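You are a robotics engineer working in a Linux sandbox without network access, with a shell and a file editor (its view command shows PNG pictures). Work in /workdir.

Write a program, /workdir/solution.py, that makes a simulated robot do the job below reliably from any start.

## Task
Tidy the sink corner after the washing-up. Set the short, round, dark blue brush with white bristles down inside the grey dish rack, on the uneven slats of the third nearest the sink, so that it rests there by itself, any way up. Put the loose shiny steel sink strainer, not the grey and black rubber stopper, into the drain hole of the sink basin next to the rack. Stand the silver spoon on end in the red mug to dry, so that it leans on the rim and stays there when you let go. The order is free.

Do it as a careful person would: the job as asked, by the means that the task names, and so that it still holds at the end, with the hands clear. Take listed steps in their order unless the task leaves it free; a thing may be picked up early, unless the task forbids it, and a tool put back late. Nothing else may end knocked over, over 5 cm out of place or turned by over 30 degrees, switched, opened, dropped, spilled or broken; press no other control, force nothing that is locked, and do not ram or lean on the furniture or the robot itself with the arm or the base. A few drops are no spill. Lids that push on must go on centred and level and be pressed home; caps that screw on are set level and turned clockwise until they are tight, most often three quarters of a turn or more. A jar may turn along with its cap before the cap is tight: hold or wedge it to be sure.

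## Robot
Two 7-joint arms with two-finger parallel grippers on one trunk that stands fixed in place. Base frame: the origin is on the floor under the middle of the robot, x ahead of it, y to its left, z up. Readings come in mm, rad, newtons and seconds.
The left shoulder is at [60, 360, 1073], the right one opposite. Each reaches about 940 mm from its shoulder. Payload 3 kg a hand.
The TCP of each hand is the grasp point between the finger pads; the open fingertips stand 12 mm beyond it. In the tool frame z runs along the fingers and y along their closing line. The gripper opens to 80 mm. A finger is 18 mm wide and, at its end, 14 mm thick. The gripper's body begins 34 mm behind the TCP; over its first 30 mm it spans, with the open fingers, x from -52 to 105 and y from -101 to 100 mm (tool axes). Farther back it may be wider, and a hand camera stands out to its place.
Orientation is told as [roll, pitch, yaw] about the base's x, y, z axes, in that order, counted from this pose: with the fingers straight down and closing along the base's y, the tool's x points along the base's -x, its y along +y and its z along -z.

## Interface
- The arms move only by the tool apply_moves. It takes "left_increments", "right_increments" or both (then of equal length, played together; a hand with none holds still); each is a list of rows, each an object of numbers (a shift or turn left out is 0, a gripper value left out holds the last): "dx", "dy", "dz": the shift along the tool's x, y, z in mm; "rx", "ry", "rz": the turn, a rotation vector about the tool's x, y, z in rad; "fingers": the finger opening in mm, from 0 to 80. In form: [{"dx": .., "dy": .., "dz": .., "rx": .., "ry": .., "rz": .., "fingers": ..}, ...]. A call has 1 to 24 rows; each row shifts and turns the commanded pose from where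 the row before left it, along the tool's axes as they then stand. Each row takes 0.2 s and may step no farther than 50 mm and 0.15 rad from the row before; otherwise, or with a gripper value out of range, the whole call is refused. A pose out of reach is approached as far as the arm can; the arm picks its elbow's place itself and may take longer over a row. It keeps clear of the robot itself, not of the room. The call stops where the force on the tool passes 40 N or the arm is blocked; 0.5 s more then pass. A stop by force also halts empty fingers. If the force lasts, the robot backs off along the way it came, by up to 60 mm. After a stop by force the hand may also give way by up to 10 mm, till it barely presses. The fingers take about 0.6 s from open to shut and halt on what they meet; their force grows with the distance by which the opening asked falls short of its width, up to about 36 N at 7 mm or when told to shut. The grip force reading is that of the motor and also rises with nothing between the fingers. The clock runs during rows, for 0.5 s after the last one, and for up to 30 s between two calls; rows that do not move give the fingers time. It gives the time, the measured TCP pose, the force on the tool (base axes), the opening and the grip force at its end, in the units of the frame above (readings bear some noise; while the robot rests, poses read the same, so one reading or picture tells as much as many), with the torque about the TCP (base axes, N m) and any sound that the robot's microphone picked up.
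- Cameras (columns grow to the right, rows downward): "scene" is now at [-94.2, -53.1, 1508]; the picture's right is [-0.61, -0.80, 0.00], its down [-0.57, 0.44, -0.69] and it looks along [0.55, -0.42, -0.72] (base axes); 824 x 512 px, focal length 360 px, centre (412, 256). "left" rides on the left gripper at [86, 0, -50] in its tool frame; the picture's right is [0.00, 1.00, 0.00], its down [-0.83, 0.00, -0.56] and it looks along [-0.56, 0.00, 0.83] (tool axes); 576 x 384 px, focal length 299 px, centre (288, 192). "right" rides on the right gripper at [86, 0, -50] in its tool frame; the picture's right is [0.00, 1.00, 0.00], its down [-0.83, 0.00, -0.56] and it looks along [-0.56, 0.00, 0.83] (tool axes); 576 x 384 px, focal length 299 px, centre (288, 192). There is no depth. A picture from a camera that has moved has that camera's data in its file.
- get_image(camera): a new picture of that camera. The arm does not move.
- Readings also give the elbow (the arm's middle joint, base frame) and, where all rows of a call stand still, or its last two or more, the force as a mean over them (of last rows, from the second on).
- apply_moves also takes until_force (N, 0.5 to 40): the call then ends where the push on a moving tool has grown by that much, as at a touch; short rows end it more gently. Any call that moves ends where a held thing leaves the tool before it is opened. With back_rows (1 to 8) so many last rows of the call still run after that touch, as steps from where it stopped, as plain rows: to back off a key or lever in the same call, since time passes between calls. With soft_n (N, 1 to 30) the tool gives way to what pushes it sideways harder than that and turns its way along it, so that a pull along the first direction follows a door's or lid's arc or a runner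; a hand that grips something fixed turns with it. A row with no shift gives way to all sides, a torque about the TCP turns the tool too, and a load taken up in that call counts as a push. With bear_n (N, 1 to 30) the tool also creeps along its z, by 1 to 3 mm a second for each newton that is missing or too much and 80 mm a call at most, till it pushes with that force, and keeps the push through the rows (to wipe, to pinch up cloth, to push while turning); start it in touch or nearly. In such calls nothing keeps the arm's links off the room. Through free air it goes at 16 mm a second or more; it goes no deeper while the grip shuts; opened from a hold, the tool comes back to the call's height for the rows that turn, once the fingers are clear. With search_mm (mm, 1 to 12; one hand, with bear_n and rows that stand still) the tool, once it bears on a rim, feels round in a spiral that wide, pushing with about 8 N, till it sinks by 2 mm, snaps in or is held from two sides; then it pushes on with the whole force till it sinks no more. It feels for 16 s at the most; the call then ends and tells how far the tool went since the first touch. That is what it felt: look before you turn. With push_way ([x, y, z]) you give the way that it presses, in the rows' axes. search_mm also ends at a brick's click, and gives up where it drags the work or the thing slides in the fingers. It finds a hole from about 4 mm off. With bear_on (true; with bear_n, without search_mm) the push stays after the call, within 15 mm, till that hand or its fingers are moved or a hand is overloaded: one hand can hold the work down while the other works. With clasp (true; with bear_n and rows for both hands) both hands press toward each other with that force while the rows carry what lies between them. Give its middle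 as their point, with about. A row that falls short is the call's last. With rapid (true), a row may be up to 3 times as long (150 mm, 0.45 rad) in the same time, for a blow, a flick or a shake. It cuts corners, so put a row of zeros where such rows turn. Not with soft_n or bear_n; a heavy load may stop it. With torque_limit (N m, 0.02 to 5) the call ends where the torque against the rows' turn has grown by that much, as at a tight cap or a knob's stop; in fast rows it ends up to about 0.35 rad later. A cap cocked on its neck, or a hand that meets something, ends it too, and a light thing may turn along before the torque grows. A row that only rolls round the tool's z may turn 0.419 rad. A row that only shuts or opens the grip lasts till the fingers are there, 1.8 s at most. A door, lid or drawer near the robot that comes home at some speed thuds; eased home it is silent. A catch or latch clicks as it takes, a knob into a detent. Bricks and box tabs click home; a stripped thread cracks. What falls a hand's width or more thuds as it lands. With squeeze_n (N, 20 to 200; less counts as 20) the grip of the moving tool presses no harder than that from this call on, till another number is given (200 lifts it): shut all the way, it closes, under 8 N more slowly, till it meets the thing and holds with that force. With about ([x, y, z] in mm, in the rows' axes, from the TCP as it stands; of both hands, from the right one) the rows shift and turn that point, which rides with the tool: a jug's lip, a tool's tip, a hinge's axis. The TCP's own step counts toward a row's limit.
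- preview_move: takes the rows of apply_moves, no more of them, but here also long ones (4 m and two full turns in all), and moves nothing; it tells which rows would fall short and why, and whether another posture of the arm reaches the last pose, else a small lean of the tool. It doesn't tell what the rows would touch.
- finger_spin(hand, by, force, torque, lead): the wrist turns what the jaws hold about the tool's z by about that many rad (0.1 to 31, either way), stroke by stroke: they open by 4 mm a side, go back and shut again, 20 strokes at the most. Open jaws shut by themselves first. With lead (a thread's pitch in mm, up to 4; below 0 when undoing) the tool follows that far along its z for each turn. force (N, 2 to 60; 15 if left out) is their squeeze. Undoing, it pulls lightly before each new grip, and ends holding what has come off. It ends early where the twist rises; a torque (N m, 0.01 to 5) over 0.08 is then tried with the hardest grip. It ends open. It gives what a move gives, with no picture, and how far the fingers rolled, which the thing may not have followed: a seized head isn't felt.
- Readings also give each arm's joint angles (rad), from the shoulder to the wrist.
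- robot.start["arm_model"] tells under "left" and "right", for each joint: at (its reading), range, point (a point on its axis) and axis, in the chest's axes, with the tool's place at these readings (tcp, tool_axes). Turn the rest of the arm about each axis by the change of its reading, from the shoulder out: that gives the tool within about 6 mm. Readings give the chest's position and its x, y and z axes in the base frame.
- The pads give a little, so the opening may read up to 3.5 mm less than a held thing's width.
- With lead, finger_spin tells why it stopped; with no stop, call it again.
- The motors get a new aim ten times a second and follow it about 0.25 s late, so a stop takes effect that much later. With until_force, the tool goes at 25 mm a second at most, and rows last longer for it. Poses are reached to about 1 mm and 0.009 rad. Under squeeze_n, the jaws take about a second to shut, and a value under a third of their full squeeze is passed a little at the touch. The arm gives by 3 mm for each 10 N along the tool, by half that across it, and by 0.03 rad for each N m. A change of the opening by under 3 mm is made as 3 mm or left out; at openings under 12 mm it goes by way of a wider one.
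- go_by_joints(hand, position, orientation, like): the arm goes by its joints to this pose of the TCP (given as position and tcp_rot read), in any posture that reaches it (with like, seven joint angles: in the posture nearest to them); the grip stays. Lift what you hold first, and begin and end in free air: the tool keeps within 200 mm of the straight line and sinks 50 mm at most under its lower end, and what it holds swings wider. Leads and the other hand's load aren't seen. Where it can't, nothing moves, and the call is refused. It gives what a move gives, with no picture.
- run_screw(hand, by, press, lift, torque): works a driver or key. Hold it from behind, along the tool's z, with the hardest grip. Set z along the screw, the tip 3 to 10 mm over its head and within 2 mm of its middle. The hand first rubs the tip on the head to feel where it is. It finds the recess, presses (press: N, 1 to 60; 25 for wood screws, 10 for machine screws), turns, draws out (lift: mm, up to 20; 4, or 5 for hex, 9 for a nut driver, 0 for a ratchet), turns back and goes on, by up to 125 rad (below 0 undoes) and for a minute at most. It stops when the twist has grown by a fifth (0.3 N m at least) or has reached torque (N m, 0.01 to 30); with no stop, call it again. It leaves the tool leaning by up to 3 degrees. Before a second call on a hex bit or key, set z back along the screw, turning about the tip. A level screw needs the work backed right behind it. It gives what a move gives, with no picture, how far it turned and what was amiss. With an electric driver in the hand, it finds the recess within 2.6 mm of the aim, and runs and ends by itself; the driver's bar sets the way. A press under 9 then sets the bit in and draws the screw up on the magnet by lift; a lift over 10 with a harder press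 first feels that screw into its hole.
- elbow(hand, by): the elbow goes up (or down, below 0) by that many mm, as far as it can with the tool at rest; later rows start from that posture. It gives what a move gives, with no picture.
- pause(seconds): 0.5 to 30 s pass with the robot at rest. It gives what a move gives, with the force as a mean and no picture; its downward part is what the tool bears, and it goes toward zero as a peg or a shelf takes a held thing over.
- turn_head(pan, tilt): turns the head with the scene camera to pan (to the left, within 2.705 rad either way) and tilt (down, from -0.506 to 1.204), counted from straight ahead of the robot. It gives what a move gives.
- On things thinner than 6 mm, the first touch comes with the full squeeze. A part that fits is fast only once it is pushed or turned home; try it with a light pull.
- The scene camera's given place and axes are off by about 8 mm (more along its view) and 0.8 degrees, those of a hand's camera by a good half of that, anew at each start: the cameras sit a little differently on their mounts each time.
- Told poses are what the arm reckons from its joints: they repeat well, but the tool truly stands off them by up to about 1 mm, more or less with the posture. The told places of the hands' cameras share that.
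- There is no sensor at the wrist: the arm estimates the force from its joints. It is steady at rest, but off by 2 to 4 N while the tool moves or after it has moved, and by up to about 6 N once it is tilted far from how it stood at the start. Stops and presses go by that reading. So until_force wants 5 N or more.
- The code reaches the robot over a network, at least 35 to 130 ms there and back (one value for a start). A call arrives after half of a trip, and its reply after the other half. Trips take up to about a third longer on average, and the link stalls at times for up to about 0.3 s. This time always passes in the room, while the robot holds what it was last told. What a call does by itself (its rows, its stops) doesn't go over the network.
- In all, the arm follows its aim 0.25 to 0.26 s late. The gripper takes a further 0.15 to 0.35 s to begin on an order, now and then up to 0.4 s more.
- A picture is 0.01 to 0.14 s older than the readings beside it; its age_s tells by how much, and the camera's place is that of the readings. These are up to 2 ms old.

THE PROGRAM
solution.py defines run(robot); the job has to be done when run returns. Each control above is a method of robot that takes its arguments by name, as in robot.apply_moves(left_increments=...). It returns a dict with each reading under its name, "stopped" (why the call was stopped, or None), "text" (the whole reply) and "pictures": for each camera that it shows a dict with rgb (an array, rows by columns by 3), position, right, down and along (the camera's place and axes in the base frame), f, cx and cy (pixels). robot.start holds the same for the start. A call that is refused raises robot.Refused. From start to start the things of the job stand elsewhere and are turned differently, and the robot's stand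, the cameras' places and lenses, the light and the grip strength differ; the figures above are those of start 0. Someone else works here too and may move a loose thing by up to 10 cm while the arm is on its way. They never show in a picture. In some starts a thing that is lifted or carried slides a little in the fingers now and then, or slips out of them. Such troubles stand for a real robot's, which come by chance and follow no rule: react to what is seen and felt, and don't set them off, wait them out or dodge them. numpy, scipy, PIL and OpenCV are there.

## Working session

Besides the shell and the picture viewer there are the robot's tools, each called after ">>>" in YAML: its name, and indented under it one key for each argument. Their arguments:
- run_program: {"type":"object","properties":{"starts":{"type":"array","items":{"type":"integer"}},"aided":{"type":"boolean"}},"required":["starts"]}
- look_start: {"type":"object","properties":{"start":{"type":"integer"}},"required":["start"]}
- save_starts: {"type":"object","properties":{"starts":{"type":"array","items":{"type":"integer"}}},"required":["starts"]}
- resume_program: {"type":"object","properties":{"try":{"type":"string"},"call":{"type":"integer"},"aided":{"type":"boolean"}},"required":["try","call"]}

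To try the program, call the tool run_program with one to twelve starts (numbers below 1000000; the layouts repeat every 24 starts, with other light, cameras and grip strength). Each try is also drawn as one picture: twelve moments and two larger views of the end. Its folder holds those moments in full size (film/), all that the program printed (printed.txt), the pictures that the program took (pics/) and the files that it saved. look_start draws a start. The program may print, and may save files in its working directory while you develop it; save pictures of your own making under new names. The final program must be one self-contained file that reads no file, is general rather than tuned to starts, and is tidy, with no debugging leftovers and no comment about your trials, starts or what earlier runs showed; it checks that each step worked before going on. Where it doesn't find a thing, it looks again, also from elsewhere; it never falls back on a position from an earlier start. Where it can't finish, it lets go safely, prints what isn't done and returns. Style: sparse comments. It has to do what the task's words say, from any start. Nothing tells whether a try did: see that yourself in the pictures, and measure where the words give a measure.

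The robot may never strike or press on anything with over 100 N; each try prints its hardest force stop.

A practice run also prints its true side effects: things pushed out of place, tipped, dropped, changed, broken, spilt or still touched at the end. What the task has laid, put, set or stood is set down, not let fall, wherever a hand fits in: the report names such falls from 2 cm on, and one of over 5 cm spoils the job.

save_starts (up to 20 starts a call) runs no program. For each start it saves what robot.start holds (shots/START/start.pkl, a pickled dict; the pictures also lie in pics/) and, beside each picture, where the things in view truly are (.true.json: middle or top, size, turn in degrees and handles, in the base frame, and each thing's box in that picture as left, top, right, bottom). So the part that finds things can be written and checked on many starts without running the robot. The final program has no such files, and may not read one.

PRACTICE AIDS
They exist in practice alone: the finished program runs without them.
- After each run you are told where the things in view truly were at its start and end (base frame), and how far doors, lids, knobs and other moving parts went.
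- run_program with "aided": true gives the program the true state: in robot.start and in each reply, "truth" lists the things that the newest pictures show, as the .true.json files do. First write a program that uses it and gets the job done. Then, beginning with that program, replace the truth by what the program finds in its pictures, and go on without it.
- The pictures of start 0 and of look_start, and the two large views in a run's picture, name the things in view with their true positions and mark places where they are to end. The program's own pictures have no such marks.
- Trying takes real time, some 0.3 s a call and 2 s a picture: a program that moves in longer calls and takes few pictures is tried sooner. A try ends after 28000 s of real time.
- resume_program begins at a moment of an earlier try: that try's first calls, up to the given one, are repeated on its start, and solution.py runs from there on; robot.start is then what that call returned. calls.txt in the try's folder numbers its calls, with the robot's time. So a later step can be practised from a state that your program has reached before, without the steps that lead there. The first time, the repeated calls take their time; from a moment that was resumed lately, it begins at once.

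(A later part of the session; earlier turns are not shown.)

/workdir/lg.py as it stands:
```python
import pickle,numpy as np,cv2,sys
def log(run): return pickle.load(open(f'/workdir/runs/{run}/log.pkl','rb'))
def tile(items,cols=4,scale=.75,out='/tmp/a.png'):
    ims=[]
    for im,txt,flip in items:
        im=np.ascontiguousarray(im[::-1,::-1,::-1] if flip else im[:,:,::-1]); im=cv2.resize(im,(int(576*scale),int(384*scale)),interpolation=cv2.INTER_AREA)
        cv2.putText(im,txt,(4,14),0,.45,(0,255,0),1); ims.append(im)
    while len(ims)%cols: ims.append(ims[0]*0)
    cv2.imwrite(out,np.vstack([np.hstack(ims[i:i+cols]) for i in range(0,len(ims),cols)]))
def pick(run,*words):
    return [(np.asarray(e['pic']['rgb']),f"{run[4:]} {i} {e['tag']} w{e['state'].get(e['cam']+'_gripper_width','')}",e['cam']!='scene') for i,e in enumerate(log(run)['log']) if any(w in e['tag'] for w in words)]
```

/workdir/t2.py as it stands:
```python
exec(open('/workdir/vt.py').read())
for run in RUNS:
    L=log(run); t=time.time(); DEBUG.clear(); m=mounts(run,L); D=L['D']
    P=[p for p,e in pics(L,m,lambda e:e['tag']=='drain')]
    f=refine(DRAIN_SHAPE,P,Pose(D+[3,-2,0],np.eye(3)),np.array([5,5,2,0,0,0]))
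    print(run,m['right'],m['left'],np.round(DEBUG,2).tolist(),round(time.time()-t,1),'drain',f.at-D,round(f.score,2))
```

```bash
cd /workdir && ls && ls runs && wc -l src/*.py aid2.py vt.py t2.py && cat src/a_motion.py
```

```text
__pycache__
aid.py
aid2.py
cal.py
dev.py
e_all.py
e_pick.py
geo.py
kin.py
lg.py
lib.py
m1.py
m2.py
m3.py
mont.py
off.py
ov.py
pics
runs
s1.py
s2.py
sheet.py
shots
solution.py
src
start0
t1.py
t2.py
tab.py
vt.py
003_start2
004_start7
005_start7
006_start4
007_start7
008_start7
009_start7
010_start7
011_start7
012_start4
013_start4
014_start0
014_start5
015_start1
015_start14
015_start2
015_start23
015_start3
015_start5
015_start6
015_start9
  439 src/a_motion.py
  294 src/b_vision.py
  120 src/c_job.py
   14 src/things.py
    9 src/things_aid.py
  140 aid2.py
   28 vt.py
    6 t2.py
 1050 total
"""Tidy the sink corner: brush into the rack, strainer into the drain, spoon into the mug."""
import functools
import itertools
from collections import namedtuple

import cv2
import numpy as np
from scipy.optimize import least_squares, minimize
from scipy.spatial.transform import Rotation

UP = np.array([0.0, 0.0, 1.0])
TOOL_DOWN = np.diag([-1.0, 1.0, -1.0])
CAMERA_AT = np.array([86.0, 0.0, -50.0])
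CAMERA_ALONG = np.array([-0.56, 0.0, 0.83])

# Heights of the kitchen's surfaces in mm.
COUNTER_Z = 910.0
DECK_Z = 914.0
MAT_Z = 929.0
SLATS_Z = 941.0
BASIN_Z = 757.0
MUG_RIM_Z = 1005.0
MUG_FLOOR_Z = 917.0

rng = np.random.default_rng(1)


class Trouble(Exception):
    """A step did not go as planned."""


# ---------------------------------------------------------------- geometry

def unit(v):
    v = np.asarray(v, float)
    return v / np.maximum(np.linalg.norm(v, axis=-1, keepdims=True), 1e-9)


def dot(a, b):
    return np.sum(a * b, axis=-1)


def flat(v):
    return np.asarray(v, float) * [1, 1, 0]


def angle(a, b):
    return np.degrees(np.arccos(np.clip(dot(unit(a), unit(b)), -1, 1)))


def heading(yaw, tilt=90.0):
    """Unit vector that leans from the vertical by tilt toward yaw (degrees)."""
    yaw, tilt = np.broadcast_arrays(np.radians(yaw), np.radians(tilt))
    return np.stack([np.sin(tilt) * np.cos(yaw), np.sin(tilt) * np.sin(yaw), np.cos(tilt)], -1)


def turn(axis, degrees):
    vector = unit(axis) * np.radians(degrees)[..., None]
    return Rotation.from_rotvec(vector).as_matrix()


def apply(matrix, v):
    return np.einsum("...ij,...j->...i", matrix, v)


def across(v, axis):
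    """Unit vector along the part of v that is square to axis."""
    return unit(v - dot(v, axis)[..., None] * axis)


def tool_frame(along, closing):
    along = unit(along)
    closing = across(closing, along)
    return np.stack([np.cross(closing, along), closing, np.broadcast_to(along, closing.shape)], -1)


def aim(a, b):
    """Smallest rotation that takes direction a to direction b."""
    return turn(np.cross(a, b) + [1e-9, 0, 0], angle(a, b))


def box_gap(points, low, high, rounding=0.0):
    low, high = np.array(low, np.float32), np.array(high, np.float32)
    d = [np.abs(c - (a + b) / 2) - ((b - a) / 2 - rounding) for c, a, b in zip(points, low, high)]
    outside = np.sqrt(sum(np.maximum(c, 0) ** 2 for c in d))
    return outside + np.minimum(np.maximum(np.maximum(d[0], d[1]), d[2]), 0) - rounding


def rod_gap(points, a, b, radius):
    a = np.array(a, np.float32)
    d = np.array(b, np.float32) - a
    rel = [c - o for c, o in zip(points, a)]
    t = np.clip(sum(c * k for c, k in zip(rel, d)) / max(float(d @ d), 1e-6), 0, 1)
    return np.sqrt(sum((c - t * k) ** 2 for c, k in zip(rel, d))) - radius


def drum_gap(points, middle, axis, radius, half_length):
    rel = [c - np.float32(o) for c, o in zip(points, middle)]
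    along = np.abs(sum(c * np.float32(k) for c, k in zip(rel, axis)))
    side = np.sqrt(np.maximum(sum(c * c for c in rel) - along ** 2, 0)) - radius
    end = along - half_length
    return np.hypot(np.maximum(side, 0), np.maximum(end, 0)) + np.minimum(np.maximum(side, end), 0)


class Room:
    """Obstacles; the fixed ones are measured from the middle of the drain."""

    def __init__(self, drain):
        self.drain = flat(drain)
        self.rack = self.drain + [105, 461, 0]
        self.spout = 135.0
        self.things = {}

    def tap(self, spout=None):
        out = heading(self.spout if spout is None else spout)
        foot = self.drain + [243, -189, 0]
        arc = [foot + out * 112 * (1 - np.cos(t)) + UP * (1224 + 112 * np.sin(t))
               for t in np.linspace(0, 2.95, 7)]
        line = [foot + UP * 925, foot + UP * 1060] + arc + [foot + out * 245 + UP * 1108]
        return list(zip(line, line[1:], [25] + [15] * 7 + [19]))

    def gap(self, points, ignore=()):
        """Distance from each point to the nearest obstacle."""
        world = np.moveaxis(points, -1, 0).astype(np.float32)
        p = [c - np.float32(o) for c, o in zip(world, self.drain)]
        hollow = -box_gap(p, (-194, -174, BASIN_Z), (182, 188, 2000), 50)
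        above = p[2] - np.where(p[1] < 255, DECK_Z, COUNTER_Z).astype(np.float32)
        gaps = [np.where(hollow > 0, np.hypot(hollow, np.maximum(above, 0)), np.maximum(hollow, above)),
                343 - p[0],
                box_gap(p, (145, -520, 905), (310, 115, 922)),
                box_gap(p, (175, -520, 905), (305, 102, MAT_Z)),
                box_gap(p, (188, 128, 860), (278, 218, 949), 30),
                box_gap(p, (120, -700, 900), (345, -220, 1020)),
                box_gap(p, (-300, -2000, 900), (345, -650, 1160))]
        r = [c - np.float32(o) for c, o in zip(world, self.rack)]
        inside = box_gap(r, (-150, -160, SLATS_Z), (146, 165, 2000))
        gaps += [np.maximum(box_gap(r, (-168, -195, 900), (170, 225, 1008)), -inside),
                 box_gap(r, (-58, -5, 900), (70, 170, 985)),
                 box_gap(r, (-135, -224, 998), (150, -190, 1016)),
                 box_gap(r, (160, -200, 900), (240, -40, 1048))]
        gaps += [rod_gap(world, *rod) for rod in self.tap()]
        gaps += [drum_gap(world, *drum) for name, drums in self.things.items() if name not in ignore
                 for drum in drums]
        return functools.reduce(np.minimum, gaps)

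    def support(self, points):
        """Height of the surface that a thing rests on at each point."""
        x, y = np.moveaxis(points - self.drain, -1, 0)[:2]
        u, v = np.moveaxis(points - self.rack, -1, 0)[:2]
        return np.select([(x > 145) & (x < 310) & (y > -520) & (y < 115),
                          (x > -200) & (x < 190) & (np.abs(y) < 190),
                          (np.abs(u) < 160) & (np.abs(v) < 180),
                          (x > -242) & (x < 290) & (y < 250)],
                         [MAT_Z, BASIN_Z, SLATS_Z, DECK_Z], COUNTER_Z)

    def over_top(self, points):
        """How far inside the counter's edges each point is."""
        p = points - self.drain
        return np.minimum(np.minimum(p[..., 0] + 294, 900 - p[..., 1]), p[..., 1] + 240)


# ---------------------------------------------------------------- arms

HAND_BALLS = np.array(
    [(0, y, -52, 19) for y in np.linspace(-82, 82, 9)]
    + [(0, y, -88, 22) for y in np.linspace(-76, 76, 6)]
    + [(x, y, -43, 10) for x in (-8, 8) for y in (-90, 90)]
    + [(88, 0, -66, 21), (55, 0, -84, 13), (-39, 0, -57, 20), (-39, 0, -72, 20),
       (0, -72, -124, 24), (0, 72, -124, 24), (0, 0, -126, 48), (0, 0, -165, 52),
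       (0, 0, -207, 54), (0, 0, -252, 56)], float)
FINGER_BALLS = np.array([(-4, 7, 4, 7), (4, 7, 4, 7), (0, 8, -7, 9), (0, 17, -24, 10)], float)
FOREARM_BALLS = [(330, 0, 62), (280, 0, 62), (235, 0, 62), (195, 15, 60), (160, 35, 56),
                 (120, 58, 50), (80, 70, 52), (40, 78, 54), (0, 80, 56), (0, 0, 58)]


class Arm:
    """Kinematics of one arm and a cover of balls round it, for many postures at once."""

    def __init__(self, start, side):
        model = start["arm_model"][side]
        chest, axes = np.array(start["chest position"]), np.array(start["chest axes"])
        self.side = side
        self.zero = np.array(model["at"])
        self.low, self.high = np.array(model["range"]).T
        self.low[[0, 2]], self.high[[0, 2]] = -2.1, 2.1
        self.points = np.array(model["point"]) @ axes + chest
        self.axes = unit(np.array(model["axis"]) @ axes)
        self.tcp = np.array(model["tcp"]) @ axes + chest
        self.rot = Rotation.from_matrix((np.array(model["tool_axes"]) @ axes).T).as_matrix()
        self.skew = np.cross(np.eye(3), self.axes[:, None])
        self.shoulder, _, upper, elbow, wrist = self.points[:5]
        back = self.axes[4] * np.sign(self.axes[4] @ (elbow - wrist))
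        inward = self.axes[5] * (1 if side == "right" else -1)
        balls = [(2, self.shoulder + (upper - self.shoulder) * k, 66) for k in (0.55, 0.8)]
        balls += [(3, elbow + self.axes[3] * k, 66) for k in (-45, 45)]
        balls += [(4, wrist + back * a + inward * b, r) for a, b, r in FOREARM_BALLS]
        balls += [(5, (wrist + self.tcp - 215 * self.rot[:, 2]) / 2, 58)]
        self.links, self.centres, self.radii = map(np.array, zip(*balls))
        self.load = np.zeros((0, 4))

    def frames(self, q):
        d = (q - self.zero)[:, :, None, None]
        turns = np.eye(3) + np.sin(d) * self.skew + (1 - np.cos(d)) * (self.skew @ self.skew)
        shifts = self.points - apply(turns, self.points)
        for i in range(1, 7):
            shifts[:, i] = shifts[:, i - 1] + apply(turns[:, i - 1], shifts[:, i])
            turns[:, i] = turns[:, i - 1] @ turns[:, i]
        return turns, shifts, apply(turns[:, 6], self.tcp) + shifts[:, 6], turns[:, 6] @ self.rot

    def tool(self, q):
        return [v[0] for v in self.frames(q[None])[2:]]

    def solve(self, p, rot, q, steps):
        """Least-motion inverse kinematics, as the robot's own follows a row."""
        for step in range(steps + 1):
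            turns, shifts, at, now = self.frames(q)
            error = np.hstack([(p - at) / 1000, Rotation.from_matrix(rot @ now.swapaxes(1, 2)).as_rotvec()])
            if step == steps:
                return q, np.abs(error * [1, 1, 1, 0.2, 0.2, 0.2]).max(1) < 6e-4
            axes = apply(turns, self.axes)
            levers = at[:, None] - apply(turns, self.points) - shifts
            jac = np.concatenate([np.cross(axes, levers) / 1000, axes], 2)
            dq = (jac @ np.linalg.solve(jac.swapaxes(1, 2) @ jac + 1e-4 * np.eye(6), error[..., None]))[..., 0]
            dq *= np.minimum(1, 0.5 / np.maximum(np.abs(dq).max(1, keepdims=True), 1e-9))
            q = np.clip(q + dq, self.low, self.high)

    def balls(self, q, width, loaded=True):
        """Centres and radii: the links, then the hand, the fingers and the load."""
        turns, shifts, at, rot = self.frames(q)
        finger = FINGER_BALLS + [0, width / 2, 0, 0]
        own = np.vstack([HAND_BALLS, finger, finger * [1, -1, 1, 1], self.load[:None if loaded else 0]])
        links = apply(turns[:, self.links], self.centres) + shifts[:, self.links]
        hand = at[:, None] + own[:, :3] @ rot.swapaxes(1, 2)
        return np.concatenate([links, hand], 1), np.r_[self.radii, own[:, 3]]

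    def strain(self, q):
        """Cost of coming near the joints' stops or the stretched arm."""
        room = np.minimum(q - self.low, self.high - q)
        return (np.maximum(0.22 - room, 0) ** 2).sum(1) * 500 + np.maximum(0.85 - q[:, 3], 0) ** 2 * 150

    def postures(self, p):
        """Random postures that point toward p."""
        n = len(p)
        q = rng.uniform([-0.5, -0.9, -1.5, 1.0, -1.2, 0.3, -3.2], [0.5, 1.1, 1.5, 2.7, 1.2, 2.0, 1.7], (n, 7))
        way = p - self.shoulder
        q[:, 0] += np.arctan2(way[:, 1], way[:, 0]) * np.sign(self.axes[0, 2]) - 0.7 * q[:, 2]
        return np.clip(q, self.low, self.high)


Plan = namedtuple("Plan", "arm x poses q cost gap")
N_LINKS = len(FOREARM_BALLS) + 5
FINGERS = slice(N_LINKS + len(HAND_BALLS), N_LINKS + len(HAND_BALLS) + 2 * len(FINGER_BALLS))


class Body:
    """Plans and makes the robot's moves."""

    def __init__(self, robot):
        self.robot = robot
        self.state = dict(robot.start)
        self.arms = {side: Arm(robot.start, side) for side in ("right", "left")}
        self.room = None

    def call(self, control, **arguments):
        try:
            reply = getattr(self.robot, control)(**arguments)
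        except self.robot.Refused as refusal:
            raise Trouble(f"{control} was refused: {refusal}") from None
        self.state.update(reply)
        return reply

    def joints(self, arm):
        return np.array(self.state[f"{arm.side}_joint angles"])

    def width(self, arm):
        return self.state[f"{arm.side}_gripper_width"]

    def pose(self, arm):
        rot = Rotation.from_euler("xyz", self.state[f"{arm.side}_tcp_rot"]).as_matrix() @ TOOL_DOWN
        return np.array(self.state[f"{arm.side}_position"]), rot

    def other(self, arm):
        return self.arms["left" if arm.side == "right" else "right"]

    def gaps(self, arm, q, width, ignore=(), loaded=True):
        """Free room round each of the arm's balls, and their centres."""
        centres, radii = arm.balls(q, width, loaded)
        gaps = self.room.gap(centres, ignore) - radii
        points = np.moveaxis(centres, -1, 0).astype(np.float32)
        own = rod_gap(points[:, :, 8:], arm.shoulder - 400 * UP, arm.shoulder + 30 * UP, 105)
        gaps[:, 8:] = np.minimum(gaps[:, 8:], own - radii[8:])
        gaps = np.minimum(gaps, rod_gap(points, (-130, 0, 700), (-130, 0, 1520), 110) - radii)
        other = self.other(arm)
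        theirs, sizes = other.balls(self.joints(other)[None], 80)
        near = [0, 2, 3, 5, 8, 10, 12, 13, N_LINKS + 1, N_LINKS + 7, FINGERS.start - 3, FINGERS.start - 1]
        theirs = np.vstack([theirs[0, near], other.shoulder, other.shoulder - 150 * UP])
        for centre, size in zip(theirs, np.r_[np.maximum(sizes[near], 60), 90, 90]):
            gaps = np.minimum(gaps, rod_gap(points, centre, centre, size + 30) - radii)
        return gaps, centres

    def choose(self, arm, bounds, build, width, ignore=(), margin=12.0, touch=0.0, effort=5, stay=0.6,
               sights=()):
        """Search build's parameters and the arm's posture for the best chain of poses.

        build(x) gives positions, rotations and a cost; the chain runs from the pose that
        matters out into free air. touch is how much nearer than the hand the fingers may come;
        sights are lines of sight that the arm should stay out of.
        """
        low, high = np.array(bounds, float).T
        here = self.joints(arm)
        x = rng.uniform(low, high, (700, len(low)))
        q, best = None, None
        for step in range(effort):
            p, rot, cost = build(x)
            if q is None:
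                q = arm.postures(p[:, 0])
                q[::3] = here
            q, ok = arm.solve(p[:, 0], rot[:, 0], q, 8 if step else 18)
            keep = np.flatnonzero(ok & np.isfinite(cost))
            if not len(keep):
                return best
            x, q, p, rot, cost = x[keep], q[keep], p[keep], rot[keep], cost[keep]
            outer, least = q, np.full(len(q), np.inf)
            for k in range(p.shape[1]):
                if k:
                    before = outer
                    outer, ok = arm.solve(p[:, k], rot[:, k], outer, 3)
                    cost = cost + 500 * ~ok + 60 * np.maximum(np.abs(outer - before).max(1) - 0.35, 0)
                last = k == p.shape[1] - 1
                gaps, centres = self.gaps(arm, outer, width, () if last else ignore, loaded=last)
                if not last:
                    gaps[:, FINGERS] += touch
                gap = gaps.min(1)
                least = np.minimum(least, gap)
                cost = cost + arm.strain(outer) / p.shape[1]
            cost = cost + 20 * np.maximum(1 - least / margin, 0) ** 2 + 0.3 * np.maximum(25 - gap, 0)
            for sight in sights:
                cost = cost + 0.1 * np.maximum(-rod_gap(np.moveaxis(centres, -1, 0), *sight, 110).min(1), 0)
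            cost = cost + stay * np.linalg.norm((outer - here) * [1, 1, 1, 1, 1, 1, 0.5], axis=1)
            order = np.argsort(cost)[:24]
            i = order[0]
            if least[i] > 0 and cost[i] < 300 and (best is None or cost[i] < best.cost):
                best = Plan(arm, x[i], list(zip(p[i], rot[i])), outer[i], cost[i], least[i])
            parents = order[(rng.random(220) ** 2 * len(order)).astype(int)]
            spread = 0.72 ** step * rng.random((220, 1))
            x = np.clip(x[parents] + rng.normal(size=(220, len(low))) * (high - low) * 0.2 * spread, low, high)
            q = np.clip(q[parents] + rng.normal(size=(220, 7)) * 0.5 * spread, arm.low, arm.high)
        return best

    def route(self, arm, goal, width):
        """Joint-space path with two corners that keeps clear and keeps a load low over the counter."""
        start = self.joints(arm)
        t = np.linspace(0, 1, 14)[1:, None]

        def rate(corners):
            n = len(corners)
            ends = np.concatenate([np.tile(start, (n, 1, 1)), corners, np.tile(goal, (n, 1, 1))], 1)
            legs = np.diff(ends, axis=1)
            q = (ends[:, :-1, None] + legs[:, :, None] * t).reshape(-1, 7)
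            gaps, centres = self.gaps(arm, q, width)
            gap = gaps.min(1).reshape(n, -1)
            centres = centres.reshape(n, gap.shape[1], -1, 3)
            hops = np.linalg.norm(np.diff(centres[:, :, N_LINKS:FINGERS.start:4], axis=1), axis=-1).max(-1)
            hops = np.pad(hops, ((0, 0), (1, 0)), "edge")
            cost = 3 * np.abs(legs).max(2).sum(1) + hops.sum(1) / 150
            cost += (np.maximum(35 + hops / 4 - gap, 0) ** 2 * (hops + 3)).sum(1) / 2500
            if len(arm.load):
                load = centres[:, :, FINGERS.stop:].mean(2)
                risk = np.maximum(110 - self.room.over_top(load), 0) + np.maximum(load[..., 2] - 1080, 0)
                cost += (risk * hops).sum(1) / 2500
            least = (gap - hops / 8).min(1)
            return cost + 6 * np.maximum(4 - least, 0), least

        straight = start + (goal - start) * np.array([[1 / 3], [2 / 3]])
        cost, least = rate(straight[None])
        if least[0] > 25 and not len(arm.load):
            return [goal]
        low, high = arm.low + 0.15, arm.high - 0.15
        for wide in (0.35, 0.6, 0.9):
            pool = np.clip(straight + rng.normal(size=(90, 2, 7)) * wide * rng.random((90, 1, 1)), low, high)
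            pool[0] = straight
            for step in range(9):
                cost, least = rate(pool)
                order = np.argsort(cost)[:6]
                corners, free = pool[order[0]], least[order[0]]
                noise = rng.normal(size=(40, 2, 7)) * wide * 0.8 ** step * rng.random((40, 1, 1))
                pool = np.clip(pool[order[rng.integers(0, 6, 40)]] + noise, low, high)
                pool[0] = corners
            if free > 0:
                return [*corners, goal]
        raise Trouble(f"no clear way for the {arm.side} arm")

    def travel(self, arm, goal):
        """Go to a posture through free air."""
        for corner in self.route(arm, goal, self.width(arm)):
            start = self.joints(arm)
            hops = int(np.abs((corner - start) * [1, 1, 1, 1, 0.7, 0.7, 0.4]).max() / 0.6) + 1
            for k in range(1, hops + 1):
                q = start + (corner - start) * k / hops
                p, rot = arm.tool(q)
                rpy = Rotation.from_matrix(rot @ TOOL_DOWN).as_euler("xyz")
                reply = self.call("go_by_joints", hand=arm.side, position=p.tolist(),
                                  orientation=rpy.tolist(), like=q.tolist())
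                if reply["stopped"]:
                    raise Trouble(reply["stopped"])

    def move(self, arm, poses, step=30.0, touch=None):
        """Straight moves through the poses; with touch, tells whether that force ended them."""
        p, rot = self.pose(arm)
        rows = []
        for goal, goal_rot in poses:
            spin = Rotation.from_matrix(rot.T @ goal_rot).as_rotvec()
            n = int(max(np.linalg.norm(goal - p) / step, np.linalg.norm(spin) / min(step / 250, 0.14))) + 1
            for _ in range(n):
                rows.append(dict(zip(("dx", "dy", "dz", "rx", "ry", "rz"),
                                     (np.r_[rot.T @ (goal - p), spin] / n).tolist())))
                rot = rot @ Rotation.from_rotvec(spin / n).as_matrix()
            p = goal
        options = {"until_force": touch} if touch else {}
        for first in range(0, len(rows), 24):
            reply = self.call("apply_moves", **{f"{arm.side}_increments": rows[first:first + 24]}, **options)
            if reply["stopped"]:
                if touch:
                    return True
                raise Trouble(reply["stopped"])
        return False

    def shift(self, arm, by, **options):
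        p, rot = self.pose(arm)
        return self.move(arm, [(p + by, rot)], **options)

    def grip(self, arm, width, **options):
        rows = [{"fingers": float(np.clip(width, 0, 80))}, {}, {}]
        self.call("apply_moves", **{f"{arm.side}_increments": rows}, **options)
        return self.width(arm)

    def approach(self, plan):
        """Go to the free end of a plan's chain."""
        self.travel(plan.arm, plan.q)
```

```bash
cd /workdir && cat src/b_vision.py && cat src/things.py && cat vt.py && cat t2.py
```

```text
# ---------------------------------------------------------------- pictures

Pose = namedtuple("Pose", "at rot")
Fit = namedtuple("Fit", "at rot score")


def blur(image, sigma):
    return cv2.GaussianBlur(image, (0, 0), sigma)


def sample(image, uv):
    uv = (uv - 0.5).astype(np.float32)
    return cv2.remap(image, uv, None, cv2.INTER_LINEAR, borderValue=0)


class Picture:
    """A picture with its camera, and the edges and tints that models are matched to."""

    def __init__(self, data, mount=np.zeros(6)):
        self.data = data
        self.told = Rotation.from_matrix(np.array([data["right"], data["down"], data["along"]]).T).as_matrix()
        self.centre = np.array([data["cx"], data["cy"]], np.float32)
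        self.f = float(data["f"])
        self.fields = {}
        self.mount(mount)

    def mount(self, offset):
        """Correct the camera's place by a shift (mm) and a turn (mrad) in its own axes."""
        self.eye = self.data["position"] + self.told @ offset[:3]
        self.axes = self.told @ Rotation.from_rotvec(offset[3:6] / 1000).as_matrix()

    def project(self, points):
        local = (points - self.eye) @ self.axes
        return self.centre + self.f * local[..., :2] / np.maximum(local[..., 2:], 1)

    def shows(self, points, border=8):
        return (np.abs(self.project(points) - self.centre) < self.centre - border).all(-1)

    def on_level(self, uv, z):
        rays = np.c_[(uv - self.centre) / self.f, np.ones(len(uv))] @ self.axes.T
        return self.eye + rays * (z - self.eye[2]) / rays[:, 2:]

    def logs(self):
        rgb = np.asarray(self.data["rgb"], np.float32)
        return np.log(blur(rgb, 0.7) + 0.12 * rgb.mean())

    def edges(self):
        """Each pixel's edge as the cosine and sine of twice its direction, times its clearness."""
        gx, gy = (cv2.Scharr(self.logs, -1, *order) / 32 for order in ((1, 0), (0, 1)))
        double = np.dstack([(gx * gx - gy * gy).mean(2), (2 * gx * gy).mean(2)])
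        power = np.linalg.norm(double, axis=2)
        size = np.sqrt(power)
        clear = size / (cv2.dilate(size, np.ones((3, 3))) + max(1.5 * np.median(size), 0.012))
        return double * (clear ** 2 / (power + 1e-9))[..., None]

    def tints(self):
        """How blue, how red and how light each pixel is."""
        r, g, b = np.moveaxis(self.logs, 2, 0)
        light = self.logs.mean(2)
        blue = b - np.maximum(r, g)
        red = r - np.maximum(g, b)
        return np.dstack([np.clip((blue - np.median(blue) - 0.2) / 0.2, 0, 1),
                          np.clip((red - 0.45) / 0.35, 0, 1),
                          np.tanh((light - cv2.blur(light, (81, 81))) / 0.5)])

    def field(self, reach):
        """Edges and tints, spread so that they are felt from about reach pixels away."""
        level = int(np.clip(np.round(2 * np.log2(reach / 0.6)), 0, 9))
        if level not in self.fields:
            sigma = 0.6 * 2 ** (level / 2)
            edges = blur(self.edges, sigma) * np.float32(np.hypot(1.2, sigma) * 1.2)
            size = np.linalg.norm(edges, axis=2, keepdims=True) + 1e-6
            self.fields[level] = edges * np.tanh(size) / size, blur(self.tints, sigma / 2)
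        return self.fields[level]


def mount_offset(pictures, middle):
    """A hand camera's offset on its mount, from the speckles of the counter seen from several sides."""
    scale, half, patch, play = 0.8, 170, 20, 26
    steps = np.arange(-half, half, scale)
    grid = np.dstack([*np.meshgrid(middle[0] + steps, middle[1] + steps, indexing="ij"),
                      np.full((len(steps),) * 2, COUNTER_Z)])
    maps = []
    for picture in pictures:
        grey = sample(picture.logs.mean(2), picture.project(grid))
        maps.append((np.clip(blur(grey, 1) - blur(grey, 5), -0.08, 0.08), picture.shows(grid, 30)))
    pairs = []
    spots = list(itertools.product(range(patch + play, len(steps) - patch - play, 22), repeat=2))
    for a, b in itertools.combinations(range(len(pictures)), 2):
        found = []
        for i, j in spots:
            if not (maps[a][1][i, j] and maps[b][1][i, j]):
                continue
            window, piece = (maps[k][0][i - n:i + n + 1, j - n:j + n + 1] for k, n in ((b, patch + play), (a, patch)))
            match = cv2.matchTemplate(window, piece, cv2.TM_CCOEFF_NORMED)
            u, v = np.unravel_index(match.argmax(), match.shape)
            rivals = match.copy()
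            rivals[max(u - 4, 0):u + 5, max(v - 4, 0):v + 5] = 0
            if match[u, v] > max(0.5, rivals.max() / 0.7) and 0 < min(u, v) and max(u, v) < 2 * play:
                fine = [(lo - hi) / (2 * (lo - 2 * mid + hi))
                        for lo, mid, hi in (match[u - 1:u + 2, v], match[u, v - 1:v + 2])]
                shift = np.array([u - play + fine[0], v - play + fine[1], 0]) * scale
                found.append((pictures[a].project(grid[i, j]), pictures[b].project(grid[i, j] + shift)))
        if len(found) > 3:
            pairs.append((pictures[a], pictures[b], np.array(found)))
    if len(pairs) < 3:
        return None

    def misses(x):
        for picture in pictures:
            picture.mount(x)
        apart = [(a.on_level(uv[:, 0], x[6]) - b.on_level(uv[:, 1], x[6]))[:, :2].ravel() for a, b, uv in pairs]
        return np.concatenate([*apart, x[:3] / 12, x[3:6] / 16, [x[6] - COUNTER_Z]])

    solved = least_squares(misses, np.r_[np.zeros(6), COUNTER_Z], loss="cauchy", f_scale=2)
    solved = least_squares(misses, solved.x, loss="cauchy", f_scale=0.4)
    DEBUG.append((len(solved.fun) // 2, len(pairs), np.median(np.abs(misses(solved.x))), solved.x[6]))
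    return solved.x[:6] if np.median(np.abs(misses(solved.x))) < 0.35 else None


# ---------------------------------------------------------------- shapes

BLUE, RED, LIGHT = np.eye(3)
Look = namedtuple("Look", "points tangents weights spots tints")


def trace(points, step, weight=1.0):
    """Points along a line of corners, with their directions and weights."""
    points = np.array(points, float)
    run = np.r_[0, np.cumsum(np.linalg.norm(np.diff(points, axis=0), axis=1))]
    n = max(round(run[-1] / step), 1)
    at = (np.arange(n) + 0.5) * run[-1] / n
    ahead, middle, behind = (np.stack([np.interp(at + d, run, c) for c in points.T], 1) for d in (1, 0, -1))
    return middle, unit(ahead - behind), np.full(n, weight)


def ring(radius, z):
    return heading(np.linspace(0, 360, 73)) * radius + UP * z


def frame(x0, x1, y0, y1, z, rounding):
    corners = [(x1 - rounding, y1 - rounding), (x0 + rounding, y1 - rounding),
               (x0 + rounding, y0 + rounding), (x1 - rounding, y0 + rounding)]
    line = np.vstack([[x, y, z] + rounding * heading(90 * k + np.linspace(0, 90, 7))
                      for k, (x, y) in enumerate(corners)])
    return np.vstack([line, line[0]])


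class Outline:
    """A shape whose edges are the same from every side."""

    def __init__(self, traces, spots=(), tints=()):
        points, tangents, weights = map(np.concatenate, zip(*traces))
        self.look = Look(points, tangents, weights / weights.sum(),
                         np.reshape(spots, (-1, 3)), np.reshape(tints, (-1, 3)) / max(len(spots), 1))

    def seen(self, eye, at, rot, alike):
        yield np.arange(len(at)), rot, self.look


class Turned:
    """A shape turned about z; its profile lists radius, height, crease and the tint up to the next point."""

    def __init__(self, profile, step, colour):
        self.rh = np.array([p[:2] for p in profile], float)
        self.creases = [p[2] for p in profile]
        self.tints = [p[3] if len(p) > 3 else None for p in profile]
        self.step, self.colour = step, colour
        self.solid = np.zeros((800, 320), np.uint8)
        cv2.fillPoly(self.solid, [np.int32(self.rh * 4 + [0, 400])], 1)

    def visible(self, points, normals, eye):
        path = (points + 0.6 * normals)[:, None] + unit(eye - points)[:, None] * np.geomspace(1, 130, 70)[:, None]
        cells = np.stack([np.hypot(path[..., 0], path[..., 1]), path[..., 2]], -1) * 4 + [0, 400]
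        return ~sample(self.solid, cells).any(1)

    @functools.cache
    def look(self, polar, distance):
        """The creases, outlines and tinted spots that show from an eye in the x-z plane."""
        eye = heading(0, polar) * distance
        runs = np.diff(self.rh, axis=0)
        outward = unit(runs[:, ::-1] * [1, -1])
        edges, spots = [], []
        for k, (r, h) in enumerate(self.rh):
            if self.creases[k]:
                points, tangents, weights = trace(ring(r, h), self.step, self.creases[k])
                nr, nh = unit(outward[k - 1] + outward[k])
                edges.append((points, tangents, weights, unit(flat(points)) * nr + UP * nh))
        for k, (nr, nh) in enumerate(outward):
            (r0, h0), (r1, h1) = self.rh[k:k + 2]
            graze = (nr * r0 + nh * (h0 - eye[2])) / (nr * eye[0] + 1e-9)
            for side in (1, -1) if abs(graze) < 1 and nr > 0 else ():
                out = np.array([graze, side * np.sqrt(1 - graze ** 2), 0])
                length = np.linalg.norm(runs[k])
                points, tangents, weights = trace([out * r0 + UP * h0, out * r1 + UP * h1], self.step)
                edges.append((points, tangents, weights * length / len(points) / self.step,
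                              np.tile(out * nr + UP * nh, (len(points), 1))))
            if self.tints[k] is not None:
                for r, h in trace(self.rh[k:k + 2], 2 * self.step)[0]:
                    points = trace(ring(r, h), 2 * self.step)[0]
                    normals = unit(flat(points)) * nr + UP * nh
                    facing = dot(normals, unit(eye - points))
                    shown = (facing > 0.15) & self.visible(points, normals, eye)
                    spots.append((points[shown], np.outer(facing[shown], self.tints[k]) * min(np.linalg.norm(runs[k]), 9)))
        points, tangents, weights, normals = map(np.concatenate, zip(*edges))
        weights = weights * np.linalg.norm(np.cross(tangents, unit(eye - points)), axis=1)
        shown = self.visible(points, normals, eye)
        places, tints = map(np.concatenate, zip(*spots))
        return Look(points[shown], tangents[shown], weights[shown] / weights[shown].sum(),
                    places, tints * self.colour / (np.abs(tints).sum() + 20))

    def seen(self, eye, at, rot, alike):
        axis, toward = rot[:, :, 2], eye - at
        near = across(toward + 1e-3, axis)
        facing = np.stack([near, np.cross(axis, near), axis], -1)
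        coarse = 3 if alike else 10
        keys = np.round(angle(toward, axis) / coarse) * coarse * 100 + np.round(4 * np.log(np.linalg.norm(toward, axis=1)))
        for key in keys[:1] if alike else np.unique(keys):
            group = np.arange(len(at)) if alike else np.flatnonzero(keys == key)
            yield group, facing[group], self.look(key // 100, np.exp(key % 100 / 4))


def match(shape, pictures, at, rot, reach, thin=1, alike=False):
    """How well each pose of a shape agrees with each picture, to within reach mm."""
    scores = np.zeros((len(pictures), len(at)))
    for picture, score in zip(pictures, scores):
        shown = np.flatnonzero(picture.shows(at, -150))
        if not len(shown):
            continue
        depth = np.median((at[shown] - picture.eye) @ picture.axes[:, 2])
        edges, tints = picture.field(reach * picture.f / max(depth, 50))
        for part in np.array_split(shown, len(shown) // 20000 + 1):
            for group, facing, look in shape.seen(picture.eye, at[part], rot[part], alike):
                group = part[group]
                turned = (picture.axes.T @ facing).astype(np.float32).swapaxes(0, 1)
                origin = ((at[group] - picture.eye) @ picture.axes).astype(np.float32).T[:, :, None]

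                def pixels(points):
                    x, y, z = turned @ points.T.astype(np.float32) + origin
                    z = np.maximum(z, 1)
                    return x / z, y / z, np.stack([x / z, y / z], -1) * picture.f + picture.centre

                x, y, uv = pixels(look.points[::thin])
                tx, ty, tz = turned @ look.tangents[::thin].T.astype(np.float32)
                du, dv = tx - x * tz, ty - y * tz
                edge = sample(edges, uv)
                agree = (edge[..., 0] * (dv * dv - du * du) - edge[..., 1] * 2 * du * dv) / (du * du + dv * dv + 1e-6)
                score[group] = agree @ look.weights[::thin] * thin
                if len(look.spots):
                    tint = sample(tints, pixels(look.spots[::thin])[2])
                    score[group] += np.einsum("nmk,mk->n", tint, look.tints[::thin]) * thin
    return scores


def refine(shape, pictures, pose, spread, axes=np.eye(3), reaches=(4, 2, 1, 0.5)):
    """Climb from a pose to the best fit; spread gives the play along and about axes in mm and degrees."""
    def place(x):
        x = x * spread
        spin = Rotation.from_rotvec(x[:, 3:] @ axes.T, degrees=True).as_matrix()
        return pose.at + x[:, :3] @ axes.T, spin @ pose.rot

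    mean, root = np.zeros(6), np.eye(6)
    for reach in np.repeat(reaches, 4):
        x = mean + rng.normal(size=(110, 6)) @ root.T
        x[0] = mean
        score = match(shape, pictures, *place(x), reach, alike=True).mean(0) - 0.002 * (x ** 2).sum(1)
        best = x[np.argsort(-score)[:12]]
        root = np.linalg.cholesky(0.4 * root @ root.T + 0.05 * (best - mean).T @ (best - mean))
        mean = best.mean(0)
    at, rot = place(mean[None])
    return Fit(at[0], rot[0], match(shape, pictures, at, rot, reaches[-1], alike=True).mean())


def shortlist(shape, pictures, at, rot, count, reach=4):
    """The best of many poses, no two alike."""
    keep = np.argsort(-match(shape, pictures, at, rot, reach * 1.3, thin=5).sum(0))[:max(len(at) // 25, 1500)]
    at, rot = at[keep], rot[keep]
    score = match(shape, pictures, at, rot, reach).mean(0)
    found = []
    while len(found) < count and np.isfinite(score.max()):
        i = score.argmax()
        found.append(Pose(at[i], rot[i]))
        score[(np.linalg.norm(at - at[i], axis=1) < 5 * reach) & (np.abs(rot - rot[i]).max((1, 2)) < 0.7)] = -np.inf
    return found


def spread_out(middle, half, step):
    xs, ys = (np.arange(-h, h + 1, step) for h in np.broadcast_to(half, 2))
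    return flat(middle) + np.array([(x, y, 0) for x in xs for y in ys], float)
BRUSH_SHAPE = Turned([(0, -55, 0, BLUE), (10, -53.5, 0, BLUE), (16.5, -50, 0, BLUE), (19, -44.5, 0), (19, -41.5, 0.5, BLUE),
                      (27, -41, 0, BLUE), (29.3, -38, 0, BLUE), (29.3, -32, 0.7, -LIGHT), (24, -17, 0, -LIGHT),
                      (22.5, -10, 0, -LIGHT), (23, -4, 0.7, LIGHT), (27, -2.5, 0, LIGHT), (29.5, 3, 0, LIGHT),
                      (29.5, 10, 0, LIGHT), (27, 15, 0.7), (22, 16.5, 0), (0, 17, 0)], 3.5, 0.6)
STRAINER_SHAPE = Turned([(0, -28.5, 0), (3, -28.5, 0), (3, -7, 0, -LIGHT), (14, -6.3, 0, -LIGHT), (21, -3.5, 0, -LIGHT),
                         (24, -1, 0.8), (23, 0.5, 0), (33, 3.5, 0), (36.3, 6, 0.4), (37.3, 10, 0), (37.8, 20, 0), (38.8, 21, 1),
                         (37, 21.3, 0), (36, 8, 0), (24, 2, 0), (2.5, 1, 0), (2.5, 19.5, 0), (7.5, 21, 0), (7.5, 24, 1), (4, 27.5, 0),
                         (0, 28, 0)], 3.5, 0.1)
MUG_SHAPE = Turned([(0, -47, 0), (32, -47, 0.5, RED), (37, -41, 0, RED), (39, -20, 0, RED), (39, 46, 0), (38.5, 47.5, 1), (35.5, 47.5, 0.5, -RED),
                    (34, -30, 0, -RED), (26, -40, 0), (0, -40, 0)], 5, 0.7)
SPOON_SIDE = [(-94.5, 0, -7), (-92, 4, -7), (-80, 6, -7.5), (-70, 6, -7), (-50, 5.5, -4.5), (-25, 4.5, -0.5), (0, 3.3, 4.5), (15, 2.7, 7),
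              (26, 2.8, 7.5), (33, 4.5, 6), (38, 11, 4.5), (46, 16, 4), (56, 19, 4), (65, 19.5, 4), (76, 17.5, 4), (86, 12.5, 4), (92, 6.5, 4), (94.5, 0, 4)]
SPOON_SHAPE = Outline([trace(np.array(SPOON_SIDE) * [1, side, 1], 4) for side in (1, -1)])
DRAIN_SHAPE = Outline([trace(ring(r, z), 5, w) for r, z, w in ((63.5, 757, 1), (57, 758.5, 1), (43.5, 756.5, 0.5), (24, 729, 0.5))])
import sys,pickle,time,glob,os
DEBUG=[]
for f in ('a_motion','b_vision','things'): exec(open(f'/workdir/src/{f}.py').read())
from lg import log,tile
np.set_printoptions(suppress=True,precision=1,linewidth=170)
RUNS=sorted(os.path.basename(os.path.dirname(f)) for f in glob.glob('/workdir/runs/*/log.pkl'))
def data(e): return {k:(np.array(v) if isinstance(v,list) else v) for k,v in e['pic'].items()}
def mounts(run,L):
    f=f'/workdir/runs/{run}/mount.pkl'
    if os.path.exists(f): return pickle.load(open(f,'rb'))
    D=L['D']; m={'scene':np.zeros(6)}
    m['right']=mount_offset([Picture(data(e)) for e in L['log'] if e['tag']=='counter'],D+[-160,460,0])
    P=[e for e in L['log'] if e['cam']=='left' and e['tag'] in('find spoon','find mug')]
    m['left']=mount_offset([Picture(data(e)) for e in P],D+[-180,470,0]) if P else None
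    pickle.dump(m,open(f,'wb')); return m
def pics(L,m,f): return [(Picture(data(e),m[e['cam']] if m[e['cam']] is not None else np.zeros(6)),e) for e in L['log'] if f(e)]
def overlay(P,shape,pose,half=70,size=288,g=.6):
    uv=P.project(pose.at); z=(pose.at-P.eye)@P.axes[:,2]; s=size/(2*half*P.f/max(z,60))
    M=np.array([[-s,0,size/2+s*(uv[0]-.5)],[0,-s,size/2+s*(uv[1]-.5)]])
    rgb=np.asarray(P.data['rgb']); im=cv2.warpAffine((255*np.clip(rgb[:,:,::-1]/np.percentile(rgb,99),0,1)**g).astype(np.uint8),M,(size,size),flags=cv2.INTER_CUBIC)
    for _,f,look in shape.seen(P.eye,pose.at[None],pose.rot[None],True):
        for p in (P.project(pose.at+look.points@f[0].T)-.5)@M[:,:2].T+M[:,2]:
            if 0<=p[0]<size-1 and 0<=p[1]<size-1: im[int(round(p[1])),int(round(p[0]))]=(0,255,0)
    return im
def sheet(ims,cols=6):
    ims=list(ims)
    while len(ims)%cols: ims.append(ims[0]*0)
    cv2.imwrite('/tmp/a.png',np.vstack([np.hstack(ims[i:i+cols]) for i in range(0,len(ims),cols)]))
exec(open('/workdir/vt.py').read())
for run in RUNS:
    L=log(run); t=time.time(); DEBUG.clear(); m=mounts(run,L); D=L['D']
    P=[p for p,e in pics(L,m,lambda e:e['tag']=='drain')]
    f=refine(DRAIN_SHAPE,P,Pose(D+[3,-2,0],np.eye(3)),np.array([5,5,2,0,0,0]))
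    print(run,m['right'],m['left'],np.round(DEBUG,2).tolist(),round(time.time()-t,1),'drain',f.at-D,round(f.score,2))
```

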